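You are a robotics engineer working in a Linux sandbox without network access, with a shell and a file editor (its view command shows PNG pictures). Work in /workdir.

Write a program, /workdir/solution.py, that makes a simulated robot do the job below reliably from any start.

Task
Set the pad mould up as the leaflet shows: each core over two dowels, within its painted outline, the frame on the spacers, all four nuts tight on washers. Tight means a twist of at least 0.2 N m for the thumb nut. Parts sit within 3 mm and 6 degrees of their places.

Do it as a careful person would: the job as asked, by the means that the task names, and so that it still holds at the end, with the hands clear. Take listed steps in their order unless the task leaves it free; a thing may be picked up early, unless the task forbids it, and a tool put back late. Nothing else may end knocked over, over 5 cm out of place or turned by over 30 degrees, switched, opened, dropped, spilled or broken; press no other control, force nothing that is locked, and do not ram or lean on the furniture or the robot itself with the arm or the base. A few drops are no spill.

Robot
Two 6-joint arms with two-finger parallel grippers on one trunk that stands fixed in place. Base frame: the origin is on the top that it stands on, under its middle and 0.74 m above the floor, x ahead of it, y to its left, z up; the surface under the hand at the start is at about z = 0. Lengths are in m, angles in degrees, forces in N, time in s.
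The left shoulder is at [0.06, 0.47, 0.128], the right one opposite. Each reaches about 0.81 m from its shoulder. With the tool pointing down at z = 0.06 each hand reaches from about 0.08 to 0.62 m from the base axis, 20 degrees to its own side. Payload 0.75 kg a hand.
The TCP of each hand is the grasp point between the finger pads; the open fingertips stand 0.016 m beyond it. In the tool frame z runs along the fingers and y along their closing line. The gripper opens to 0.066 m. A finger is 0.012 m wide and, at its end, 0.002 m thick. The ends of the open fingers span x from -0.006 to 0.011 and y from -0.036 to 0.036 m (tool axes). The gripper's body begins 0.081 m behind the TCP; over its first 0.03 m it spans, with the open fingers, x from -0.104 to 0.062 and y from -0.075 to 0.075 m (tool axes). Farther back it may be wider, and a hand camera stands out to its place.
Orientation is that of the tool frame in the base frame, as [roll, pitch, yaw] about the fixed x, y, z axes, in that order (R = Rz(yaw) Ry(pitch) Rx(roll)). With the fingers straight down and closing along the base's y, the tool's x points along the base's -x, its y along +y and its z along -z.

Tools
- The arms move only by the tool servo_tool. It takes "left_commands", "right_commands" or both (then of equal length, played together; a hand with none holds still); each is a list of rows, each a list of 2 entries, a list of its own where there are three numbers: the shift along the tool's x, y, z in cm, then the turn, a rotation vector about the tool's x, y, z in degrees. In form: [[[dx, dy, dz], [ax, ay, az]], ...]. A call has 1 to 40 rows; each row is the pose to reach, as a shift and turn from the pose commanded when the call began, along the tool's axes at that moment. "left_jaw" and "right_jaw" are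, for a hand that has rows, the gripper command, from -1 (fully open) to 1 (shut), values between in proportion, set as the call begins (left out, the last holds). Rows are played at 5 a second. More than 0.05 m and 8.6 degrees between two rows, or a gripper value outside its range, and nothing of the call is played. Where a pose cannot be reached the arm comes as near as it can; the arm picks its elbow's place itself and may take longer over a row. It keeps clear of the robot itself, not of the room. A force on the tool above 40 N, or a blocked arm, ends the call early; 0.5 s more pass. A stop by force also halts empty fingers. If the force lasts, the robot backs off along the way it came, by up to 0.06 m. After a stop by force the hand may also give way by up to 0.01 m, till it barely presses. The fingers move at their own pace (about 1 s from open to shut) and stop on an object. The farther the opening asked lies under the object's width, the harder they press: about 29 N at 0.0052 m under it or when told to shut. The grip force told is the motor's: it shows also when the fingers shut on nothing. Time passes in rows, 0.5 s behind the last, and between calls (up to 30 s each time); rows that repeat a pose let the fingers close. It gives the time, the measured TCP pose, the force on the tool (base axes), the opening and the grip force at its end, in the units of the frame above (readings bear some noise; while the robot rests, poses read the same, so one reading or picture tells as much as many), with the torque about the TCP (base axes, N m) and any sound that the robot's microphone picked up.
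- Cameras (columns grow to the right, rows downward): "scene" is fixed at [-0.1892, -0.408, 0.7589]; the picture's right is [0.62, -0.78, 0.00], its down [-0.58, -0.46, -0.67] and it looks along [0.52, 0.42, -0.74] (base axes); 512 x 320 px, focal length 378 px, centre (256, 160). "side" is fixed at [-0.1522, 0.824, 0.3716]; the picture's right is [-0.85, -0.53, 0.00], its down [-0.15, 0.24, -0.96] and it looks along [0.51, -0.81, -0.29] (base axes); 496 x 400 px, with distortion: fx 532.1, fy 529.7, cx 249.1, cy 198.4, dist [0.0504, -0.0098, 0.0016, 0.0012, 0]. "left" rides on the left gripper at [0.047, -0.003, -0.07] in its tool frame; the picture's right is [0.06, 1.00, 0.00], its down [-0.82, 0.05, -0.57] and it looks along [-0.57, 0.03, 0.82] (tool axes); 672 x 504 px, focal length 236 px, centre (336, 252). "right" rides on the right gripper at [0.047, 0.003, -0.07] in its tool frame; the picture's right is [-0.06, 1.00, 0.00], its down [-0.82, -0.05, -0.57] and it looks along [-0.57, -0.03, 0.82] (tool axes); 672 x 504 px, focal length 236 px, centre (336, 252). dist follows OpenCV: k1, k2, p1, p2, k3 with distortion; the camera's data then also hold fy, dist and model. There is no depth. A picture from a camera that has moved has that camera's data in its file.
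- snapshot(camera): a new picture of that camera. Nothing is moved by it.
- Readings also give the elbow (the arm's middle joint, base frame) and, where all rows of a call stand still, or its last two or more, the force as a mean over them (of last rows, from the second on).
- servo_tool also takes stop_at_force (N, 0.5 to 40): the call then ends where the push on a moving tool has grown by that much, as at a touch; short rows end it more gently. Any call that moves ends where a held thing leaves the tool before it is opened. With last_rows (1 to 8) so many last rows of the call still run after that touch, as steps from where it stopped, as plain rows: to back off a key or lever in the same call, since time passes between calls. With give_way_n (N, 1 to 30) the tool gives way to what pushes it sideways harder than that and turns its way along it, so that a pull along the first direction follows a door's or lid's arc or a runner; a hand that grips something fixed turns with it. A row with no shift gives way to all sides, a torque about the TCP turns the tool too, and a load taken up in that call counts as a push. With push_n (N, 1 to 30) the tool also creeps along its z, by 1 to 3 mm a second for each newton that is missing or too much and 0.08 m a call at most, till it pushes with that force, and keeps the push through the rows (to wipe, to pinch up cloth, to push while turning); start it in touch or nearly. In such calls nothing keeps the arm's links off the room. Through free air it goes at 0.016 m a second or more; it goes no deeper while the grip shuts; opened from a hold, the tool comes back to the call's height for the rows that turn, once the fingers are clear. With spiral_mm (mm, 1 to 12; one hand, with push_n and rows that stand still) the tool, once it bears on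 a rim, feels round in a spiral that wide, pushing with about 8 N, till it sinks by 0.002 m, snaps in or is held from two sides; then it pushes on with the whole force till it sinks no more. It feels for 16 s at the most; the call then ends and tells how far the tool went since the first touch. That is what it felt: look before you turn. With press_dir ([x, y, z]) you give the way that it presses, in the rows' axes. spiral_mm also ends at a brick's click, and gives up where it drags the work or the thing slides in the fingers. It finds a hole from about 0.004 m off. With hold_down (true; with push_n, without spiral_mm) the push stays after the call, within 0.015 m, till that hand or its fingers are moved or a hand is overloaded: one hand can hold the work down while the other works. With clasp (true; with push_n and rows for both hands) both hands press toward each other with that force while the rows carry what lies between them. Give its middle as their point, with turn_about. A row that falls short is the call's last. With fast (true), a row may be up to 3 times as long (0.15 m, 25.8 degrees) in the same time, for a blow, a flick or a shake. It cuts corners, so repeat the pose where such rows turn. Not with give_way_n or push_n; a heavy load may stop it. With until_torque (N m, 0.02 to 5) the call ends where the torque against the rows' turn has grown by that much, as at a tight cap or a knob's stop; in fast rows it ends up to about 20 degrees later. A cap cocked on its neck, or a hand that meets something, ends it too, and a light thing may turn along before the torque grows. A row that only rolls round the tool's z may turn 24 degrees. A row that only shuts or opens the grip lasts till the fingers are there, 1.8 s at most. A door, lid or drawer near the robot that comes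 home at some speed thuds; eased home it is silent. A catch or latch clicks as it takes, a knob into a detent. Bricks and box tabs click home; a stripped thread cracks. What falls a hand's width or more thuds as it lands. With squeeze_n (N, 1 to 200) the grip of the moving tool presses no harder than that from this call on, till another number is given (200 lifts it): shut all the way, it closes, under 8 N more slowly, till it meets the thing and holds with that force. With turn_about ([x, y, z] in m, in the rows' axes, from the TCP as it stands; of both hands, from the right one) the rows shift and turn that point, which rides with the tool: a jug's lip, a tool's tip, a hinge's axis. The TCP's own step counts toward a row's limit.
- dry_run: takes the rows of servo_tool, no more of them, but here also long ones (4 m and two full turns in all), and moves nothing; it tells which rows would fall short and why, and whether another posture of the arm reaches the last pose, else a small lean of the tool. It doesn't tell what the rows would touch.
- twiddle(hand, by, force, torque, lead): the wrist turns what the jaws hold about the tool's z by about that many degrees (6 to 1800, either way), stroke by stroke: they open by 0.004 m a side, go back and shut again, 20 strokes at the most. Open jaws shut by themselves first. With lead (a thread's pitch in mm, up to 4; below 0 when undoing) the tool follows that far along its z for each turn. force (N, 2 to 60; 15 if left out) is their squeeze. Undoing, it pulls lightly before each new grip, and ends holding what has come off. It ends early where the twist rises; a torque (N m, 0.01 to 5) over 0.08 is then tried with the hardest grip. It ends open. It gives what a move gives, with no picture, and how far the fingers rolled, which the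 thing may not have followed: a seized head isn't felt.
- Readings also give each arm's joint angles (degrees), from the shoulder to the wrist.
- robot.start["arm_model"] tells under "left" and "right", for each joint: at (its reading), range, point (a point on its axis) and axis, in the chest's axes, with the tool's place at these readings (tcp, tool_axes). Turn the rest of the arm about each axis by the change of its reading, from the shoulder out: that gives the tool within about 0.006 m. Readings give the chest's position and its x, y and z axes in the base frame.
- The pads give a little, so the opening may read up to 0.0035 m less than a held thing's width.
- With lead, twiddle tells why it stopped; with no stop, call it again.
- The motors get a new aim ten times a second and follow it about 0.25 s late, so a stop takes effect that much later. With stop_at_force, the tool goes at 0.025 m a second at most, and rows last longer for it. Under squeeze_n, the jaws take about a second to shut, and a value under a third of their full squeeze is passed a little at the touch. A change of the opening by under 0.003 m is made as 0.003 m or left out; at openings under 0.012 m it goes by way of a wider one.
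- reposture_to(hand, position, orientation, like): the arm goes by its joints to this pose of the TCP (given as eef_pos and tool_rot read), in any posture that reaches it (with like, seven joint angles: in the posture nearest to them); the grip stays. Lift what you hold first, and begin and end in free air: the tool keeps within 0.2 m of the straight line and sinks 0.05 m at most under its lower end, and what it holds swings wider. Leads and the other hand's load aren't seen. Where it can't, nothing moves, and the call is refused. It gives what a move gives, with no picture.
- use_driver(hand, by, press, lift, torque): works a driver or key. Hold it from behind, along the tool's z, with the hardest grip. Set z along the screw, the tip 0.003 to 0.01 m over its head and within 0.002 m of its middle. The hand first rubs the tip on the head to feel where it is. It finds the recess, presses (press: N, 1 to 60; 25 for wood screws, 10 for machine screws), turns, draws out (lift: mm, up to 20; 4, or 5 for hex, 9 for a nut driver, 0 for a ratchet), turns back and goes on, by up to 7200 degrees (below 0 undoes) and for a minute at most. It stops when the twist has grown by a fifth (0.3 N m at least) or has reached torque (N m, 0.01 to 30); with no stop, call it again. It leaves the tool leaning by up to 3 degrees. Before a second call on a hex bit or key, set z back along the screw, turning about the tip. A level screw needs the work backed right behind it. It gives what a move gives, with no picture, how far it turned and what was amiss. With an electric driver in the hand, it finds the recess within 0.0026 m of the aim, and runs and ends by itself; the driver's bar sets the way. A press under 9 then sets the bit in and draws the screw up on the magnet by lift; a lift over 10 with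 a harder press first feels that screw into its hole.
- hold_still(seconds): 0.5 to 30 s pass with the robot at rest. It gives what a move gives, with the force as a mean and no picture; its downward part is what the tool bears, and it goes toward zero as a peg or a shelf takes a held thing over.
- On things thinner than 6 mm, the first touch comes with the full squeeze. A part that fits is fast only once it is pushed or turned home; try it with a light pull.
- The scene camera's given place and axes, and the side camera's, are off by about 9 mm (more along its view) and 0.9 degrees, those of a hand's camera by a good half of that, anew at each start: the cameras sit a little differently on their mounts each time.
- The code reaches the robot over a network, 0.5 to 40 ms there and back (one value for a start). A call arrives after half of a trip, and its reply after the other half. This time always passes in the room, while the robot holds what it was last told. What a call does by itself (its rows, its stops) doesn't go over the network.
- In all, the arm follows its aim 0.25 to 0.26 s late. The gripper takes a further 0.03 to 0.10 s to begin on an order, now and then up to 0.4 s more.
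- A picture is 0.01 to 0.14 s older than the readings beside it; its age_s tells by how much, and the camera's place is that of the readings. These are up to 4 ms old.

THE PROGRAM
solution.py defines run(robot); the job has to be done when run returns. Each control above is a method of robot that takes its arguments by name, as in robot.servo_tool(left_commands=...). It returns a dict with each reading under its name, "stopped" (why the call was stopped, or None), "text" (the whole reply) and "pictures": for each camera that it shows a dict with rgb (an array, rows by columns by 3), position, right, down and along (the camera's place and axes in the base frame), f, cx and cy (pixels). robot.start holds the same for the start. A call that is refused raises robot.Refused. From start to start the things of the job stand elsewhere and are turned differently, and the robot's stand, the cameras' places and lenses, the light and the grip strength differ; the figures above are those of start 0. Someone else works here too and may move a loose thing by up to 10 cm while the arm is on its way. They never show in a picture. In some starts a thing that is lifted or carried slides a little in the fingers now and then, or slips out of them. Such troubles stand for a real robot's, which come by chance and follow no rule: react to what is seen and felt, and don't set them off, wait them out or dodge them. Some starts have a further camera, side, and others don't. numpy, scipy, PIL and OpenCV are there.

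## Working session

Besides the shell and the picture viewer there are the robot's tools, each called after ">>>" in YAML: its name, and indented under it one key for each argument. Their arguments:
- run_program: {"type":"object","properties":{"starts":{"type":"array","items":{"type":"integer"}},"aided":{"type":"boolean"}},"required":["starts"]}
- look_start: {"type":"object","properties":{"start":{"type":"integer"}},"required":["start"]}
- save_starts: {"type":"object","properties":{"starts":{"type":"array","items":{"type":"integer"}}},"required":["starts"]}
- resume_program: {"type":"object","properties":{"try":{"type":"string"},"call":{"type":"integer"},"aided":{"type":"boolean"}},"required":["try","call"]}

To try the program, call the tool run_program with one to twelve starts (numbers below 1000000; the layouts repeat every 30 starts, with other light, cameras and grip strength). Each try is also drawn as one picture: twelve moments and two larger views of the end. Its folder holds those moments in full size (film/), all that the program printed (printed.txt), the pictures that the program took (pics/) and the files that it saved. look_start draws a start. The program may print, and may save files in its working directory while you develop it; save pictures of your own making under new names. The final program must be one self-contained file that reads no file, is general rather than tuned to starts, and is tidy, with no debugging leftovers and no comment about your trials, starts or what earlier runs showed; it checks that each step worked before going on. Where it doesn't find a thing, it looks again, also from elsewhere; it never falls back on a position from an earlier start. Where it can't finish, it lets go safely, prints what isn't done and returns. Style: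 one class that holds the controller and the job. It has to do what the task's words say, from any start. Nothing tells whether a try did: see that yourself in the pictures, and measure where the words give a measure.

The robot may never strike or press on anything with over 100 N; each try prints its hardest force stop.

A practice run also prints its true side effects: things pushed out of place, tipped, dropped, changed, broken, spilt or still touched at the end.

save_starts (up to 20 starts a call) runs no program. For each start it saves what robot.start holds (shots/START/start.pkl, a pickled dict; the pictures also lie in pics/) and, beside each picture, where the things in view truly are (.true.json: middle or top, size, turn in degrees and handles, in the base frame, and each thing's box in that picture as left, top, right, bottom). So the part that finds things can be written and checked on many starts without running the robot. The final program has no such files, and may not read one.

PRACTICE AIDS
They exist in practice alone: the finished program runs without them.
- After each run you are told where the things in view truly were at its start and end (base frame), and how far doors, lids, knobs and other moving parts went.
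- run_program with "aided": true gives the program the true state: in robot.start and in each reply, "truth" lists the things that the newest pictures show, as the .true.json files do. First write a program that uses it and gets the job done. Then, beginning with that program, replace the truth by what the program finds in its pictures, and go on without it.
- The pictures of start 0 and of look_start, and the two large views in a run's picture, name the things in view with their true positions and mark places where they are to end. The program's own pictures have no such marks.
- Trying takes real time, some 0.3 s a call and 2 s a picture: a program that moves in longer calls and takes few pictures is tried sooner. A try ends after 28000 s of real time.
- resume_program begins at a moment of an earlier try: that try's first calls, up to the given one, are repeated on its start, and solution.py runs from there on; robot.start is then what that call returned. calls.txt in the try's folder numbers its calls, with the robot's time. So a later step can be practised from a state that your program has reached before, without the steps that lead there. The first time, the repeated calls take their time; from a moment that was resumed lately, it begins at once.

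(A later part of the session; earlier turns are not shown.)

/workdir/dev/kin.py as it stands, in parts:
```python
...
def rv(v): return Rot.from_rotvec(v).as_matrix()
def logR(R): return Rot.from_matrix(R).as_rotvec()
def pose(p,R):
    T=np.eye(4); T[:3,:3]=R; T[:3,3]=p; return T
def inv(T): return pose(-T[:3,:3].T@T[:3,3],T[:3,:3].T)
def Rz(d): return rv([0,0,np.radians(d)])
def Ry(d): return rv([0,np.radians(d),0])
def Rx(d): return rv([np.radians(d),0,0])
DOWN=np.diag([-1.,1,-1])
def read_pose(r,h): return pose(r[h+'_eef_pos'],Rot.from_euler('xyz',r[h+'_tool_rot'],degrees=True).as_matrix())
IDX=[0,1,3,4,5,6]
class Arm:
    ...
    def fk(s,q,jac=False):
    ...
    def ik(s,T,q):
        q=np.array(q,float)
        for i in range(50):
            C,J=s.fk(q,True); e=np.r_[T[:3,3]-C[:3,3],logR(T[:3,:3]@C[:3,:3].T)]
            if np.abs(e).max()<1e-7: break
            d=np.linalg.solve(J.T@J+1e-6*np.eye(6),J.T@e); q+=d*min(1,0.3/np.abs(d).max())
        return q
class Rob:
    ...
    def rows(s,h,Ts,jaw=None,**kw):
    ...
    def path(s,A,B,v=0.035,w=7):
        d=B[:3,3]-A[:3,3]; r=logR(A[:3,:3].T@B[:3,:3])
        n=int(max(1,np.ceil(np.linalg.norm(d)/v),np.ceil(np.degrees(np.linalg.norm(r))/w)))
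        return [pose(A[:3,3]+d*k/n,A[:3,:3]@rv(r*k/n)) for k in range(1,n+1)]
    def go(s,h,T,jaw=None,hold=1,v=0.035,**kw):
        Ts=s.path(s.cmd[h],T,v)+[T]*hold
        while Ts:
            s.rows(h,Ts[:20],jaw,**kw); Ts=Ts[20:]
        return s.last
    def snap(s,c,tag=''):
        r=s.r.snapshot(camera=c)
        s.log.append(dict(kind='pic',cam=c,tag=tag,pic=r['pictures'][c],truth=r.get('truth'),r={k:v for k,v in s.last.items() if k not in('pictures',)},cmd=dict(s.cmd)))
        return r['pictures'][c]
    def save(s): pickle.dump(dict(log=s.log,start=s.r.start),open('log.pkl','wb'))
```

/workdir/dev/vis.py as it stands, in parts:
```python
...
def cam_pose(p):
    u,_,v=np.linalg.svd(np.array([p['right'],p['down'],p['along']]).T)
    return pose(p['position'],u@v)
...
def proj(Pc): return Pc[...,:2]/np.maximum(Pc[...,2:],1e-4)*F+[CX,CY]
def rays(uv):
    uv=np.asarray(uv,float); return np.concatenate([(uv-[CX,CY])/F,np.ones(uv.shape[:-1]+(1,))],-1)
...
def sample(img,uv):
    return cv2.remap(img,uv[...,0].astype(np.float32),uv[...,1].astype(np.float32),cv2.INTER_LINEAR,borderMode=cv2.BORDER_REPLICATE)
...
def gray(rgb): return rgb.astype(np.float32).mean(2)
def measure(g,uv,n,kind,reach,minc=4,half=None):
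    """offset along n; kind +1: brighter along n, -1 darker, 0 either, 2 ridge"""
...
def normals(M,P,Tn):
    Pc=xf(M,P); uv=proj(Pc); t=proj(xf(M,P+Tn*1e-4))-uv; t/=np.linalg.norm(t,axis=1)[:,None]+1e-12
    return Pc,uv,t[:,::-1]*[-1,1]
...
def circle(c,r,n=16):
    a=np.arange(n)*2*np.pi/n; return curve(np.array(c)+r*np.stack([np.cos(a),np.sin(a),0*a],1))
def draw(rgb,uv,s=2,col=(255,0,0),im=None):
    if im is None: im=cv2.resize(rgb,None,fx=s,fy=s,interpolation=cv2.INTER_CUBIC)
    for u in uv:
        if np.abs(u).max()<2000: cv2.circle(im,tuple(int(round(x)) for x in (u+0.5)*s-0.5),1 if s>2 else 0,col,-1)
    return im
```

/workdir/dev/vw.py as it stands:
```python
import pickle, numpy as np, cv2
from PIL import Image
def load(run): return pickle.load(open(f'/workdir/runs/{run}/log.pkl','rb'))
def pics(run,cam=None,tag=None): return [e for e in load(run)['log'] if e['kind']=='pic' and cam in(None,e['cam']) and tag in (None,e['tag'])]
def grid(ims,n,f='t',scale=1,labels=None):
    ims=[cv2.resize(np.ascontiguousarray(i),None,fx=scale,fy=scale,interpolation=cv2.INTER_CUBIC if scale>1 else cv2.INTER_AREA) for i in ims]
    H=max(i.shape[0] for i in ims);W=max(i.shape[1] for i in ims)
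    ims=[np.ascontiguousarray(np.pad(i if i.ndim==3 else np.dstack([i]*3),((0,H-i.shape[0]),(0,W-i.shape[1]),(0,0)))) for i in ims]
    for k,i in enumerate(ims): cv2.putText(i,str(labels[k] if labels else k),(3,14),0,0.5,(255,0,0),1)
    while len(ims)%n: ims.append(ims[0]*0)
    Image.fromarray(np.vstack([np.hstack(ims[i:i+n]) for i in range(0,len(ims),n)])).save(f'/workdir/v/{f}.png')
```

```bash
cd /workdir/dev; sed -i 's/for gam,dz in(.*):$/for gam,dz in((2.2,0.0006),):/' b3.py; python3 b3.py; cat > k2.py <<'E'
from vis import *; from vw import *
from scipy.optimize import least_squares
O,holes,hr,E=pickle.load(open('base_2.2_0.0006.pkl','rb'))
np.set_printoptions(precision=2,suppress=True,linewidth=170)
def se(x): return pose(x[:3],rv(x[3:6]))
for run in ('004_start0','004_start4'):
  st=load(run)['start']
  for h in ('left','right'):
    X=[x for x in E if x['run']==run and x['e']['cam']==h]
    arm=Arm(st,h); X0=inv(read_pose(st,h))@cam_pose(st['pictures'][h])
    for x in X:
        x['C']=cam_pose(x['e']['pic']); x['T']=x['C']@inv(X0); x['q']=arm.ik(x['T'],np.radians(x['e']['r'][h+'_joint angles'])[IDX])
        x['qc']=arm.ik(x['e']['cmd'][h],x['q'])
    sg=np.r_[[0.005]*3,[0.01]*3, .0005,.0005,.003,1e-5,1e-5,.006,[0.04]*6]
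    def res(p,full=True):
        p=p*sg; out=[]
        for x in X:
            C=arm.fk(x['q']+p[12:18])@X0@se(p[:6]); Ct=x['B']@se(p[6:12])@inv(x['M'])
            T=C@inv(X0); Tt=Ct@inv(X0)
            out.append(np.r_[(Tt[:3,3]-T[:3,3])*1000,np.degrees(logR(Tt[:3,:3]@T[:3,:3].T))])
        if not full: return np.array(out)
        return np.r_[(np.array(out)/[.3,.3,.3,.1,.1,.1]).ravel(),p/sg]
    s=least_squares(res,np.zeros(18)); p=s.x*sg; r=res(s.x,False)
    print(run,h,'mount',p[:3]*1000,np.degrees(p[3:6]),'base',p[6:9]*1000,np.degrees(p[11]),'dq',np.degrees(p[12:]),'rms',r.std(0))
    if h=='left' and run[-1]=='0':
        for x,rr in zip(X,r): print('   ',np.degrees(x['q']).round(0),rr,np.degrees(x['q']-x['qc']))
E
python3 k2.py
```

```text
2.2 0.0006 [[-47.03, 23.89], [-45.02, -18.09], [46.88, 23.92], [44.88, -18.07]] 0.00546 [ 0.01 -0.02  0.02 -0.01]
    [0.04, 0.148, 0.101]    [0.042, 0.274, 0.073]    [0.044, 0.153, 0.115]    [0.057, 0.232, 0.105]
004_start0 left mount [-4.74  3.95  7.23] [ 0.06 -0.88 -0.49] base [-0.64  0.87  1.51] -1.0421831681957476 dq [ 2.06  0.63 -0.14 -4.88 -1.37 -0.85] rms [0.5  0.35 0.31 0.07 0.07 0.07]
    [54. 28. 55.  0. 97. 54.] [-0.59 -0.58 -0.1  -0.03 -0.06 -0.08] [ 0.06 -0.55 -0.2   0.15  0.23  0.09]
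    [49. 28. 68.  0. 85. 50.] [-0.22 -0.22  0.43 -0.02 -0.16 -0.  ] [ 0.08  0.93 -0.33  0.18  0.14  0.31]
    [59. 25. 81.  0. 75. 59.] [ 0.28  0.29 -0.37  0.    0.05  0.11] [-0.17  0.89 -0.34  0.1   0.06 -0.28]
    [56. 35. 65.  0. 80. 57.] [ 0.51  0.27  0.07  0.02 -0.02  0.05] [ 0.03 -0.46  0.78  0.12 -0.28  0.29]
    [55. 29. 55.  0. 97. -5.] [-1.   -0.29 -0.19  0.01 -0.07 -0.13] [ 0.28  0.57  0.31  0.12 -0.14  0.57]
    [ 50.  28.  68.   0.  85. -10.] [-0.04 -0.07  0.56 -0.03  0.01 -0.01] [ 0.25  1.07 -0.55  0.13  0.08  0.2 ]
    [59. 25. 81.  0. 75. -1.] [ 0.39  0.28 -0.41  0.08  0.01  0.07] [-0.05  1.01 -0.52  0.03  0.06 -0.34]
    [ 55.  29.  55.   0.  97. -65.] [-0.75 -0.69 -0.07  0.15 -0.11 -0.08] [ 0.38  0.48  0.37  0.1  -0.08  0.65]
    [ 50.  28.  68.   0.  84. -70.] [-0.09  0.05  0.3   0.02 -0.06  0.01] [ 0.36  0.86 -0.31  0.12  0.02  0.59]
    [ 57.  35.  65.  -0.  80. -63.] [0.86 0.36 0.04 0.05 0.01 0.05] [ 0.32 -0.52  0.63 -0.05 -0.16  0.67]
    [  55.   28.   56.    0.   96. -125.] [ 0.06 -0.36 -0.07 -0.    0.07 -0.08] [ 0.29  0.21  1.32  0.22 -0.62  0.5 ]
    [  50.   27.   69.    0.   84. -130.] [-0.02  0.01  0.   -0.09  0.01  0.01] [ 0.29  0.59  0.09  0.22 -0.27  0.46]
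    [  57.   34.   66.    0.   80. -123.] [ 0.62  0.1  -0.1   0.1   0.08  0.04] [ 0.28 -0.78  1.19  0.06 -0.65  0.52]
    [ 55.  29.  55.   0.  97. -36.] [-0.65 -0.69 -0.38  0.12 -0.09 -0.08] [ 0.26  0.37  0.23  0.15  0.14 -0.04]
    [ 50.  28.  68.   0.  85. -40.] [-0.01  0.07  0.45 -0.06  0.01 -0.02] [ 0.23  1.24 -0.9   0.16  0.52  0.58]
    [ 56.  35.  65.  -0.  81. -33.] [ 0.55  0.39  0.01 -0.02  0.09  0.01] [ 0.2  -0.38  0.37  0.01  0.24  0.61]
    [54. 29. 55.  0. 97. 84.] [-0.47 -0.05 -0.22 -0.1   0.01 -0.07] [ 0.05  0.3   0.52  0.15 -0.29 -0.19]
    [50. 28. 69.  0. 84. 80.] [-0.18 -0.02  0.57 -0.05 -0.11  0.  ] [ 0.17  0.74 -0.02  0.19 -0.09  0.24]
    [59. 25. 81.  0. 75. 89.] [ 0.42  0.43 -0.51  0.07  0.04  0.12] [ 0.01  0.76 -0.21  0.11 -0.03 -0.21]
    [56. 34. 65.  0. 80. 86.] [ 0.48  0.36 -0.01 -0.03  0.02  0.05] [ 0.06 -0.62  0.88  0.1  -0.27  0.24]
004_start0 right mount [ 1.62 -6.02 -4.57] [ 0.56 -0.16 -0.25] base [-0.02  0.4  -1.37] -0.5602455317086981 dq [-0.49 -0.23 -0.19  1.11  0.59 -1.56] rms [0.38 0.34 0.64 0.15 0.14 0.09]
004_start4 left mount [ 1.94 -0.47  3.09] [ 0.07 -0.06 -0.12] base [0.7  0.49 1.55] -0.964036399636614 dq [ 0.48 -0.38  0.3  -0.02 -1.85  0.72] rms [0.29 0.22 0.24 0.05 0.08 0.03]
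004_start4 right mount [-4.21 -2.   -7.1 ] [0.26 0.24 0.23] base [ 0.32 -0.44 -0.2 ] -0.7195308937309438 dq [-0.28  0.05  0.16 -0.02  1.    0.08] rms [0.4  0.27 0.79 0.13 0.12 0.04]
```

```bash
cd /workdir/dev; python3 -c "
from vw import *
p=pics('004_start0','left','jaw'); q=pics('004_start0','right','jaw');r=pics('004_start4','left','jaw')
f=lambda e:(255*(e['pic']['rgb'][170:]/255.)**0.5).astype('uint8')
print([e['r']['left_width'] for e in p],[e['r']['right_width'] for e in q])
grid([f(p[0]),f(q[0]),f(p[1]),f(q[1]),f(p[2]),f(q[2]),f(p[3]),f(q[3])],2)
"
```

```text
[0.066, 0.05, 0.033, 0.017, 0.0, 0.066] [0.066, 0.05, 0.033, 0.017, 0.0, 0.0655]
```

View /workdir/v/t.png

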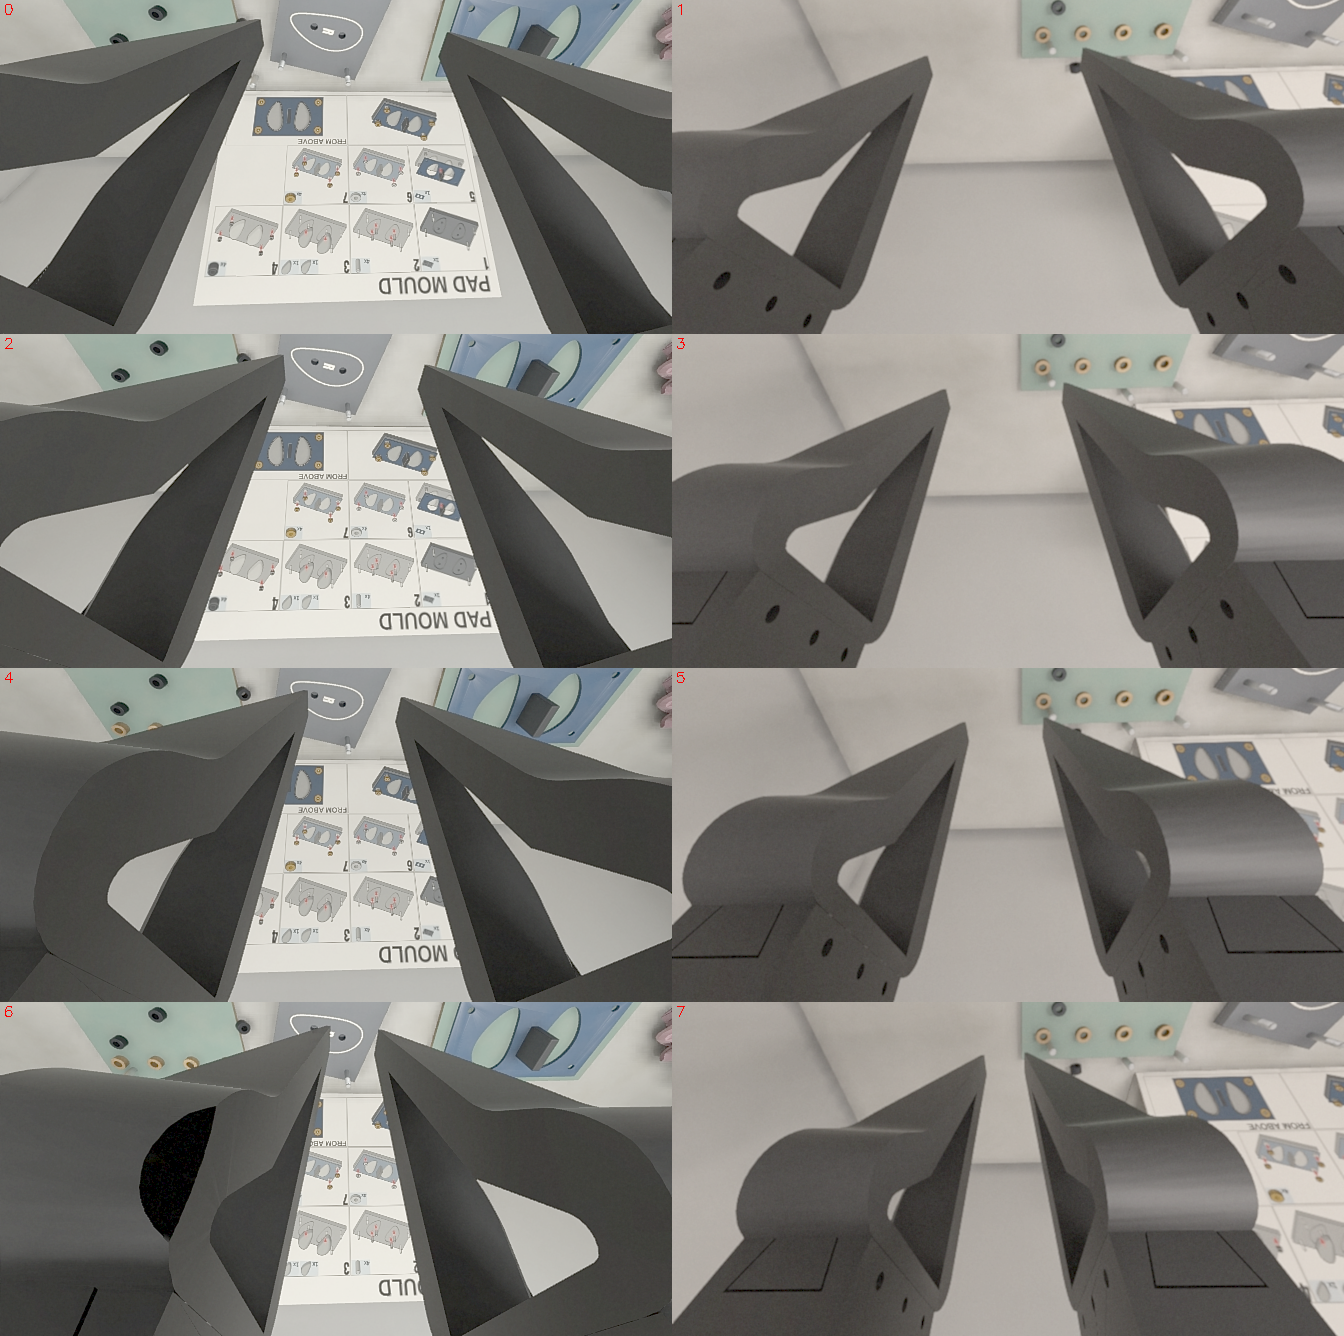

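```bash
cd /workdir/dev; cat > f1.py <<'E'
from vis import *; from vw import *
from scipy.optimize import least_squares
from scipy.sparse import lil_matrix
np.set_printoptions(precision=2,suppress=True,linewidth=170)
def se(x): return pose(x[:3],rv(x[3:6]))
def lin(rgb): return 150*(gray(rgb)/150)**2.2
cams=[]
for s in range(30):
    st=pickle.load(open(f'../shots/{s}/start.pkl','rb'))
    for h in('left','right'):
        X0=inv(read_pose(st,h))@cam_pose(st['pictures'][h])
        views=[(st['pictures'][h]['rgb'],0.066)]
        if s in(0,4): views=[(e['pic']['rgb'],w) for e,w in zip(pics(f'004_start{s}',h,'jaw'),(0.066,.0495,.033,.0165))]
        cams.append(dict(s=s,h=h,X0=X0,views=[(im,lin(im),w) for im,w in views],x=np.zeros(6)))
for h in('left','right'):
    X=[c['X0'] for c in cams if c['h']==h]; print(h,np.mean([x[:3,3] for x in X],0)*1000,np.std([x[:3,3] for x in X],0)*1000,np.mean([np.degrees(logR(x[:3,:3])) for x in X],0),np.std([np.degrees(logR(x[:3,:3])) for x in X],0))
c=cams[1]; C=c['X0']@se(np.array([1.62e-3,-6.02e-3,-4.57e-3,*np.radians([.56,-.16,-.25])]))
def tri(a,b):
    out=[]
    for u,y in((a,-.033),(b,.033)):
        d=C[:3,:3]@rays(u); out.append(C[:3,3]+d*(y-C[1,3])/d[1])
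    return np.array(out)
print(tri((255,227),(411,218))*1000,tri((260,244),(410,235))*1000,tri((194,460),(493,465))*1000)
def plane(a,b,w):
    n=np.cross(C[:3,:3]@rays(a),C[:3,:3]@rays(b)); return n,n@(C[:3,3]+[0,w/2,0])
n1,d1=plane((255,227),(146,280),.066); n2,d2=plane((309,224),(156,297),.017)
for z in(0.016,0,-0.02): print(np.linalg.solve([n1,n2,[0,0,1]],[d1,d2,z])*1000)
E
python3 f1.py
```

```text
left [ 47.34  -2.77 -69.9 ] [0.64 0.64 0.19] [-28.05 -26.45  83.65] [0.06 0.06 0.07]
right [ 47.27   2.82 -70.56] [0.42 0.38 0.16] [-26.85 -28.54  90.21] [0.06 0.06 0.06]
[[  7.5  -33.    18.92]
 [  8.69  33.    17.85]] [[ -1.31 -33.    19.1 ]
 [  1.58  33.    16.09]] [[-16.23 -33.   -52.58]
 [-10.19  33.   -55.5 ]]
[-12.66 -49.22  16.  ]
[ -43.96 -134.78    0.  ]
[ -83.1  -241.73  -20.  ]
```

```bash
cd /workdir/dev; python3 - <<'E'
s=open('f1.py').read()
s=s[:s.index("for h in('left','right'):\n    X=[c")]
s+='''
NOM={'left':pose([.0473,-.0028,-.0700],rv(np.radians([-28.05,-26.45,83.65]))),'right':pose([.0473,.0028,-.0705],rv(np.radians([-26.85,-28.54,90.21])))}
for c in cams: c['X0']=NOM[c['h']]
# ends of lines A (outer), B (tip), C (far inner edge); y measured outward from the pad
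L=np.array([[[.008,.001,.016],[.016,.014,-.018]],[[.000,0,.017],[.008,0,.017]],[[-.013,0,-.05],[0,0,.016]]])
NP=(24,5,40); SP=((.08,.9),(.25,.75),(.03,.95))
def pts(L,w):
    P=[];T=[]
    for sgn in(-1,1):
        for l,n,sp in zip(L,NP,SP):
            a,b=(l+[0,w/2,0])*[1,sgn,1]; P.append(a+np.linspace(*sp,n)[:,None]*(b-a)); T.append(np.tile((b-a)/np.linalg.norm(b-a)*-sgn,(n,1)))
    return np.vstack(P),np.vstack(T)
def observe(c,reach):
    c['obs']=[]
    for im,g,w in c['views']:
        P,T=pts(L,w); M=inv(c['X0']@se(c['x'])); Pc,uv,n=normals(M,P,T)
        g2=np.minimum(g,40)
        off,ok,b=measure(g2 if reach>2 else g,uv,n,np.ones(len(P)),reach,3)
        ok&=(uv[:,0]>4)&(uv[:,0]<667)&(uv[:,1]<499)
        c['obs'].append((ok,uv+n*off[:,None],n,w))
def resid(c,x,L):
    M=inv(c['X0']@se(x)); return np.concatenate([((t-proj(xf(M,pts(L,w)[0])))*n).sum(1)[ok] for ok,t,n,w in c['obs']])
SG=np.array([.005]*3+[.009]*3)
def coarse(c):
    im,g,w=c['views'][0]; g=cv2.GaussianBlur(np.minimum(g,25),(0,0),2); P,T=pts(L,w)
    Pc,uv,n=normals(inv(c['X0']),P,T); G=np.stack(np.meshgrid(*[np.arange(-.014,.0141,.001)]*3),-1).reshape(-1,3)
    U=proj(Pc[None]-G[:,None]); sc=(sample(g,U+3*n)-sample(g,U-3*n)).sum(1)
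    c['x']=np.r_[G[np.argmax(sc)],0,0,0]
for c in cams: coarse(c)
for it,reach in enumerate((10,8,6,4,3,2,2,2)):
  for c in cams: observe(c,reach)
  for sub in range(3):
    nL=L.size; H=np.zeros((nL+6*len(cams),)*2); gr=np.zeros(len(H)); rs=[]
    for k,c in enumerate(cams):
        r=resid(c,c['x'],L); rs.append(r); w=1/(1+(r/max(.4,reach*.3))**2)**2/0.4**2
        J=np.array([(resid(c,c['x'],L+1e-6*e.reshape(L.shape))-r)/1e-6 for e in np.eye(nL)]+[(resid(c,c['x']+1e-6*e,L)-r)/1e-6 for e in np.eye(6)]).T
        ix=np.r_[np.arange(nL),nL+6*k+np.arange(6)]
        H[np.ix_(ix,ix)]+=J.T@(J*w[:,None]); gr[ix]+=J.T@(w*r)
        H[ix[nL:],ix[nL:]]+=1/SG**2; gr[ix[nL:]]+=c['x']/SG**2
    dg=np.full(L.shape,1/.003**2); dg[0,:,2]=dg[2,:,2]=dg[1,:,0]=1e14; dg[1,:,1]=1e14
    H[np.arange(nL),np.arange(nL)]+=dg.ravel()
    d=-np.linalg.solve(H,gr); L=L+d[:nL].reshape(L.shape)
    for k,c in enumerate(cams): c['x']=c['x']+d[nL+6*k:nL+6*k+6]
  print(it,np.median(np.abs(np.concatenate(rs))),(L*1000).round(1).tolist())
Xs=np.array([c['x'] for c in cams]); k=np.r_[[1000]*3,[57.3]*3]
print('mean',Xs.mean(0)*k,'std',Xs.std(0)*k,'max',np.abs(Xs).max(0)*k)
for i in(0,1,8,9): print(cams[i]['s'],cams[i]['h'],Xs[i]*k)
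print(np.array([np.median(np.abs(r)) for r in rs]))
pickle.dump((L,[(c['s'],c['h'],c['X0']@se(c['x'])) for c in cams]),open('fing.pkl','wb'))
ims=[]
for c,v in((cams[0],0),(cams[1],3),(cams[8],2),(cams[17],0)):
    im,g,w=c['views'][v]; im=draw((255*(im/255.)**.6).astype('uint8'),proj(xf(inv(c['X0']@se(c['x'])),pts(L,w)[0])),3); ims.append(im[500:1200,400:1600])
grid(ims,2,scale=.6)
'''
open('f2.py','w').write(s)
E
time python3 f2.py
```

```text
0 0.15084307348798465 [[[6.9, 2.2, 16.0], [14.2, 15.8, -18.0]], [[0.0, 0.0, 13.5], [8.0, 0.0, 13.6]], [[-24.2, 6.0, -50.0], [-1.5, 0.1, 16.0]]]
1 0.14040239446908043 [[[8.2, 2.4, 16.0], [15.4, 16.7, -18.0]], [[0.0, 0.0, 14.5], [8.0, 0.0, 14.5]], [[-25.2, 7.0, -50.0], [-0.9, 0.2, 16.0]]]
2 0.1388297011597574 [[[7.7, 2.2, 16.0], [14.8, 16.6, -18.0]], [[0.0, 0.0, 14.2], [8.0, 0.0, 14.2]], [[-25.6, 7.0, -50.0], [-1.3, 0.2, 16.0]]]
3 0.13612825903350706 [[[7.8, 2.2, 16.0], [14.9, 16.6, -18.0]], [[0.0, 0.0, 14.3], [8.0, 0.0, 14.3]], [[-25.6, 7.0, -50.0], [-1.3, 0.3, 16.0]]]
4 0.13211816676036373 [[[7.8, 2.2, 16.0], [14.9, 16.6, -18.0]], [[0.0, 0.0, 14.2], [8.0, 0.0, 14.2]], [[-25.5, 7.0, -50.0], [-1.3, 0.2, 16.0]]]
5 0.06387284406806937 [[[8.0, 1.9, 16.0], [14.8, 16.9, -18.0]], [[0.0, 0.0, 14.8], [8.0, 0.0, 14.8]], [[-25.8, 6.9, -50.0], [-1.4, 0.1, 16.0]]]
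6 0.06189323093595732 [[[8.1, 1.9, 16.0], [14.9, 16.8, -18.0]], [[0.0, 0.0, 14.8], [8.0, 0.0, 14.7]], [[-25.7, 6.9, -50.0], [-1.4, 0.1, 16.0]]]
7 0.06161226939579635 [[[8.1, 1.8, 16.0], [14.9, 16.9, -18.0]], [[0.0, 0.0, 14.8], [8.0, 0.0, 14.7]], [[-25.7, 6.9, -50.0], [-1.4, 0.0, 16.0]]]
mean [-0.32 -0.02 -0.02 -0.01 -0.02  0.02] std [3.5  3.3  6.68 0.27 0.39 0.35] max [ 9.2   7.43 13.29  0.73  0.92  1.18]
0 left [-5.14  3.    8.36 -0.01 -0.52 -0.67]
0 right [ 2.38 -3.43 -8.21  0.58 -0.59 -0.26]
4 left [ 1.92 -0.34  3.    0.07 -0.03  0.07]
4 right [-3.79 -3.2  -6.02  0.08  0.11 -0.1 ]
[0.21 0.21 0.06 0.05 0.05 0.04 0.05 0.05 0.25 0.22 0.04 0.05 0.04 0.04 0.05 0.04 0.07 0.05 0.04 0.05 0.06 0.05 0.06 0.06 0.06 0.04 0.05 0.05 0.05 0.06 0.05 0.05 0.07
 0.04 0.07 0.06 0.07 0.04 0.06 0.05 0.06 0.05 0.06 0.04 0.05 0.04 0.06 0.05 0.04 0.05 0.05 0.03 0.06 0.05 0.06 0.04 0.05 0.04 0.06 0.04]
real	0m17.496s
user	0m16.958s
sys	0m1.506s
```

View /workdir/v/t.png

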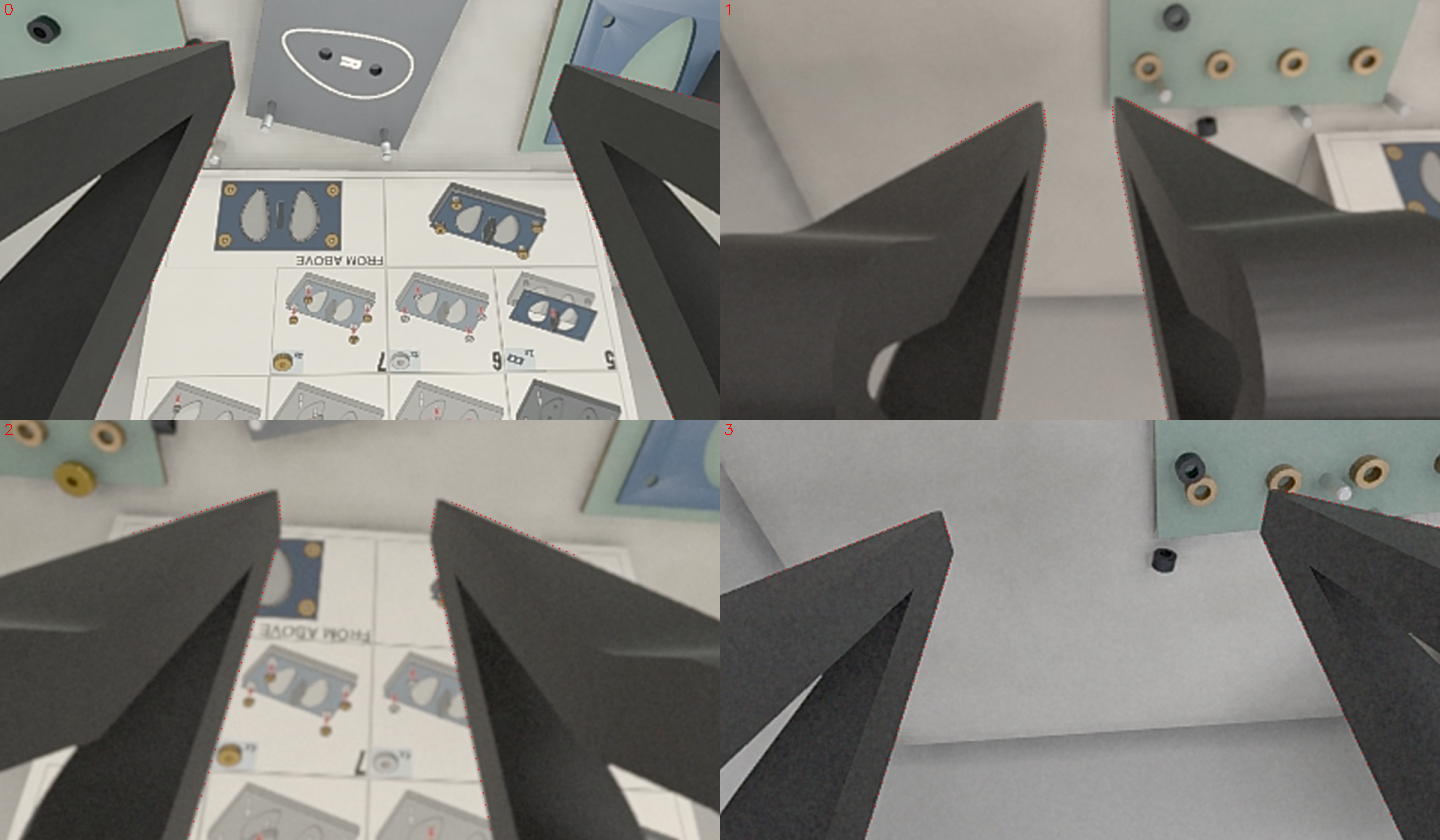

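```bash
cd /workdir; cat > solution.py <<'E'
import sys; sys.path.insert(0,'/workdir/dev')
from kin import *
def run(robot):
    R=Rob(robot); rng=np.random.default_rng(0)
    tr={t['name']:t for t in robot.start['truth']}
    b=np.array(tr['mould base']['centre']); 
    R.go('right',pose([0.25,-0.4,0.2],DOWN))
    R.go('left',pose([0.2,0.1,0.22],Rz(-120)@DOWN))
    for h in ('left','right'):
        for j in (-1,-0.75,-0.5,-0.25,0,0.25,0.5,-1):
            R.go(h,R.cmd[h],jaw=j,hold=5); R.snap(h,'jaw')
    h='left'; A=R.arm[h]
    R.go(h,pose([b[0],b[1],0.11],Rz(-40)@DOWN),hold=3)
    q0=A.ik(R.cmd[h],R.q(h)); sg=np.array([1,1,-1,1,1,1])
    for k in list(range(0,10))+list(range(10,-10,-1))+list(range(-10,6)):
        R.rows(h,[A.fk(q0+sg*np.radians(0.2*k))]); R.log[-1]['tag']='sweep'
        if k%2==0: R.snap(h,'base')
    for i in range(4):
        R.last=robot.hold_still(seconds=2); R.log.append(dict(kind='move',tag='sweep',h=h,cmd=R.cmd[h],r=R.last))
    for h,n in(('left',45),('right',30)):
      A=R.arm[h]; sh=np.array([0.06,0.47 if h=='left' else -0.47])
      for i in range(n):
        while True:
            p=np.r_[b[:2]+rng.uniform(-1,1,2)*[0.15,0.25],rng.uniform(0.11,0.25)]
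            if p[0]<0.17 or p[0]>0.38 or not 0.25<np.linalg.norm(p[:2]-sh)<0.56: continue
            d=b[:2]-p[:2]; yaw=np.degrees(np.arctan2(d[1],d[0]))+rng.normal()*20
            az=np.degrees(np.arctan2(*(p[:2]-sh)[::-1]))
            if abs(yaw-az)>110: continue
            T=pose(p,Rz(yaw)@Ry(rng.uniform(-25,15))@Rx(rng.normal()*8)@DOWN)
            q=A.ik(T,R.q(h))
            if np.abs(A.fk(q)-T).max()<1e-4 and (q>A.rng[:,0]+.1).all() and (q<A.rng[:,1]-.1).all() and q[2]>0.4: break
        qa=A.ik(R.cmd[h],R.q(h)); m=int(np.ceil(np.abs(q-qa).max()/np.radians(3)))
        Ts=[A.fk(qa+(q-qa)*k/m) for k in range(1,m+1)]+[T]*2
        while Ts: R.rows(h,Ts[:20]); Ts=Ts[20:]
        R.snap(h,'base')
      R.go(h,pose([0.3,0.35*np.sign(sh[1]),0.25],R.cmd[h][:3,:3]))
    R.save()
E
```

```text
(no output)
```

>>> run_program:
  starts: [7,12,15]
  aided: true

```text
start 7: the program ran to its end; ended at 461 s after 294 calls; force stops 0; side effects: none; picture: runs/005_start7/film.png
truly, at the start (base frame, m): mould base middle [0.234, 0.088, 0.029], turned -84.0 degrees; left pad core middle [0.204, 0.283, 0.026], turned 2.0 degrees; right pad core middle [0.221, 0.456, 0.026], turned -2.0 degrees; clamp frame middle [0.357, 0.385, 0.032], turned -92.0 degrees; dowel pin middle [0.456, -0.187, 0.005], turned -90.0 degrees; spacer sleeve middle [0.379, -0.028, 0.006], turned 44.0 degrees; thick washer middle [0.273, -0.099, 0.018], turned 90.0 degrees; dowel pin middle [0.302, -0.203, 0.022], turned -94.0 degrees; spacer sleeve middle [0.433, -0.267, 0.014], turned 142.0 degrees; thick washer middle [0.273, -0.153, 0.018], turned 90.0 degrees; dowel pin middle [0.436, -0.214, 0.022], turned -11.0 degrees; spacer sleeve middle [0.449, -0.154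, 0.01], turned 97.0 degrees; thick washer middle [0.273, -0.207, 0.018], turned 90.0 degrees; dowel pin middle [0.424, -0.083, 0.022], turned 67.0 degrees; spacer sleeve middle [0.369, -0.177, 0.014], turned -11.0 degrees; thick washer middle [0.273, -0.261, 0.018], turned 90.0 degrees
truly, at the end (base frame, m): mould base middle [0.234, 0.088, 0.029], turned -84.0 degrees; left pad core middle [0.204, 0.283, 0.026], turned 2.0 degrees; right pad core middle [0.221, 0.456, 0.026], turned -2.0 degrees; clamp frame middle [0.357, 0.385, 0.032], turned -92.0 degrees; dowel pin middle [0.456, -0.187, 0.005], turned -90.0 degrees; spacer sleeve middle [0.379, -0.028, 0.006], turned 44.0 degrees; thick washer middle [0.273, -0.099, 0.018], turned 90.0 degrees; dowel pin middle [0.302, -0.203, 0.022], turned -94.0 degrees; spacer sleeve middle [0.433, -0.267, 0.014], turned 142.0 degrees; thick washer middle [0.273, -0.153, 0.018], turned 90.0 degrees; dowel pin middle [0.436, -0.214, 0.022], turned -11.0 degrees; spacer sleeve middle [0.449, -0.154, 0.01], turned 97.0 degrees; thick washer middle [0.273, -0.207, 0.018], turned 90.0 degrees; dowel pin middle [0.424, -0.083, 0.022], turned 67.0 degrees; spacer sleeve middle [0.369, -0.177, 0.014], turned -11.0 degrees; thick washer middle [0.273, -0.261, 0.018], turned 90.0 degrees

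start 12: the program ran to its end; ended at 513 s after 306 calls; force stops 0; side effects: none; picture: runs/005_start12/film.png
truly, at the start (base frame, m): mould base middle [0.244, 0.103, 0.029], turned -162.0 degrees; left pad core middle [0.274, 0.313, 0.026], turned -180.0 degrees; right pad core middle [0.236, 0.437, 0.026], turned -173.0 degrees; clamp frame middle [0.412, 0.381, 0.032], turned -90.0 degrees; dowel pin middle [0.453, -0.238, 0.022], turned 69.0 degrees; spacer sleeve middle [0.389, -0.126, 0.014], turned -98.0 degrees; thick washer middle [0.323, -0.099, 0.018], turned 90.0 degrees; dowel pin middle [0.425, -0.264, 0.022], turned -47.0 degrees; spacer sleeve middle [0.458, -0.052, 0.008], turned 179.0 degrees; thick washer middle [0.323, -0.153, 0.018], turned 90.0 degrees; dowel pin middle [0.451, -0.1, 0.022], turned 7.0 degrees; spacer sleeve middle [0.386, -0.232, 0.014], turned 1.0 degrees; thick washer middle [0.323, -0.207, 0.018], turned 90.0 degrees; dowel pin middle [0.398, -0.156, 0.022], turned 64.0 degrees; spacer sleeve middle [0.422, -0.195, 0.014], turned -152.0 degrees; thick washer middle [0.323, -0.261, 0.018], turned 90.0 degrees
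truly, at the end (base frame, m): mould base middle [0.244, 0.103, 0.029], turned -162.0 degrees; left pad core middle [0.274, 0.313, 0.026], turned -180.0 degrees; right pad core middle [0.236, 0.437, 0.026], turned -173.0 degrees; clamp frame middle [0.412, 0.381, 0.032], turned -90.0 degrees; dowel pin middle [0.453, -0.238, 0.022], turned 69.0 degrees; spacer sleeve middle [0.389, -0.126, 0.014], turned -98.0 degrees; thick washer middle [0.323, -0.099, 0.018], turned 90.0 degrees; dowel pin middle [0.425, -0.264, 0.022], turned -47.0 degrees; spacer sleeve middle [0.458, -0.052, 0.008], turned 179.0 degrees; thick washer middle [0.323, -0.153, 0.018], turned 90.0 degrees; dowel pin middle [0.451, -0.1, 0.022], turned 7.0 degrees; spacer sleeve middle [0.386, -0.232, 0.014], turned 1.0 degrees; thick washer middle [0.323, -0.207, 0.018], turned 90.0 degrees; dowel pin middle [0.398, -0.156, 0.022], turned 64.0 degrees; spacer sleeve middle [0.422, -0.195, 0.014], turned -152.0 degrees; thick washer middle [0.323, -0.261, 0.018], turned 90.0 degrees

start 15: the program ran to its end; ended at 553 s after 315 calls; force stops 0; side effects: none; picture: runs/005_start15/film.png
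truly, at the start (base frame, m): mould base middle [0.285, 0.089, 0.029], turned -91.0 degrees; left pad core middle [0.269, 0.327, 0.026], turned -180.0 degrees; right pad core middle [0.241, 0.431, 0.026], turned -82.0 degrees; clamp frame middle [0.407, 0.395, 0.032], turned -90.0 degrees; dowel pin middle [0.479, -0.272, 0.022], turned -43.0 degrees; spacer sleeve middle [0.413, -0.142, 0.014], turned -143.0 degrees; thick washer middle [0.323, -0.099, 0.018], turned 90.0 degrees; dowel pin middle [0.355, -0.208, 0.022], turned 90.0 degrees; spacer sleeve middle [0.309, -0.06, 0.009], turned 151.0 degrees; thick washer middle [0.323, -0.153, 0.018], turned 90.0 degrees; dowel pin middle [0.487, -0.079, 0.022], turned -42.0 degrees; spacer sleeve middle [0.241, -0.143, 0.014], turned 128.0 degrees; thick washer middle [0.323, -0.207, 0.018], turned 90.0 degrees; dowel pin middle [0.288, -0.13, 0.022], turned 147.0 degrees; spacer sleeve middle [0.396, -0.281, 0.014], turned -61.0 degrees; thick washer middle [0.323, -0.261, 0.018], turned 90.0 degrees
truly, at the end (base frame, m): mould base middle [0.285, 0.089, 0.029], turned -91.0 degrees; left pad core middle [0.269, 0.327, 0.026], turned -180.0 degrees; right pad core middle [0.241, 0.431, 0.026], turned -82.0 degrees; clamp frame middle [0.407, 0.395, 0.032], turned -90.0 degrees; dowel pin middle [0.479, -0.272, 0.022], turned -43.0 degrees; spacer sleeve middle [0.413, -0.142, 0.014], turned -143.0 degrees; thick washer middle [0.323, -0.099, 0.018], turned 90.0 degrees; dowel pin middle [0.355, -0.208, 0.022], turned 90.0 degrees; spacer sleeve middle [0.309, -0.06, 0.009], turned 151.0 degrees; thick washer middle [0.323, -0.153, 0.018], turned 90.0 degrees; dowel pin middle [0.487, -0.079, 0.022],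 turned -42.0 degrees; spacer sleeve middle [0.241, -0.143, 0.014], turned 128.0 degrees; thick washer middle [0.323, -0.207, 0.018], turned 90.0 degrees; dowel pin middle [0.288, -0.13, 0.022], turned 147.0 degrees; spacer sleeve middle [0.396, -0.281, 0.014], turned -61.0 degrees; thick washer middle [0.323, -0.261, 0.018], turned 90.0 degrees
```

```bash
cd /workdir/dev; cat >> vw.py <<'E'
def plot(series,W=430,H=330,title=''):
    im=np.full((H,W,3),255,np.uint8); X=np.concatenate([s[0] for s in series]);Y=np.concatenate([s[1] for s in series])
    x0,x1,y0,y1=X.min(),X.max()+1e-9,Y.min(),Y.max()+1e-9
    f=lambda x,y:(int(45+(x-x0)/(x1-x0)*(W-55)),int(H-25-(y-y0)/(y1-y0)*(H-50)))
    for y in np.linspace(y0,y1,5): cv2.line(im,f(x0,y),f(x1,y),(225,225,225)); cv2.putText(im,'%.2f'%y,(0,f(x0,y)[1]+4),0,.38,(0,0,0))
    for x in np.linspace(x0,x1,5): cv2.line(im,f(x,y0),f(x,y1),(225,225,225)); cv2.putText(im,'%.2f'%x,(f(x,y0)[0]-22,H-8),0,.38,(0,0,0))
    for s,c in zip(series,[(200,0,0),(0,140,0),(0,0,220),(180,120,0),(150,0,150),(0,150,150)]*9):
        P=[f(a,b) for a,b in zip(s[0],s[1])]
        for p in P: cv2.circle(im,p,2,c,-1)
        if len(s)<3:
            for a,b in zip(P,P[1:]): cv2.line(im,a,b,c)
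    cv2.putText(im,title,(60,14),0,.45,(0,0,0)); return im
E
cat > s1.py <<'E'
from vis import *; from vw import *
S=[]
for run in('005_start7','005_start12','005_start15'):
    L=load(run); A=Arm(L['start'],'left'); E=[e for e in L['log'] if e.get('tag')=='sweep']
    qr=np.radians([e['r']['left_joint angles'] for e in E])[:,IDX]
    q=np.degrees([A.ik(read_pose(e['r'],'left'),a) for e,a in zip(E,qr)]); qc=np.degrees([A.ik(e['cmd'],a) for e,a in zip(E,qr)])
    S.append((qc-qc[0],q-qc[0],np.degrees(qr)-qc[0]))
    P=[e for e in L['log'] if e['kind']=='pic' and e['cam']=='left']
    X=np.array([(inv(read_pose(e['r'],'left'))@cam_pose(e['pic']))[:3,3] for e in P])*1000; print(X.mean(0),X.std(0), (np.degrees(qr)-q).std(0).round(3),(np.degrees(qr)-q).mean(0).round(3))
grid([plot([(a[:,j],b[:,j]) for a,b,c in S],title=f'joint {j}') for j in range(6)],3)
E
python3 s1.py
```

```text
[ 47.76647455  -3.04399798 -69.95289452] [0.25796835 0.47231466 0.193608  ] [0.035 0.038 0.048 0.042 0.048 0.05 ] [ 0.02  -0.024 -0.019 -0.009  0.037  0.016]
[ 47.3251922   -3.17145391 -69.6408866 ] [0.3677043  0.43037164 0.21630419] [0.032 0.033 0.05  0.047 0.048 0.054] [ 0.011  0.006  0.007 -0.002 -0.017 -0.008]
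[ 47.82091146  -3.14642497 -69.91306324] [0.40074611 0.45652496 0.18817069] [0.032 0.042 0.052 0.044 0.055 0.048] [-0.     0.007 -0.01  -0.001  0.006 -0.01 ]
```

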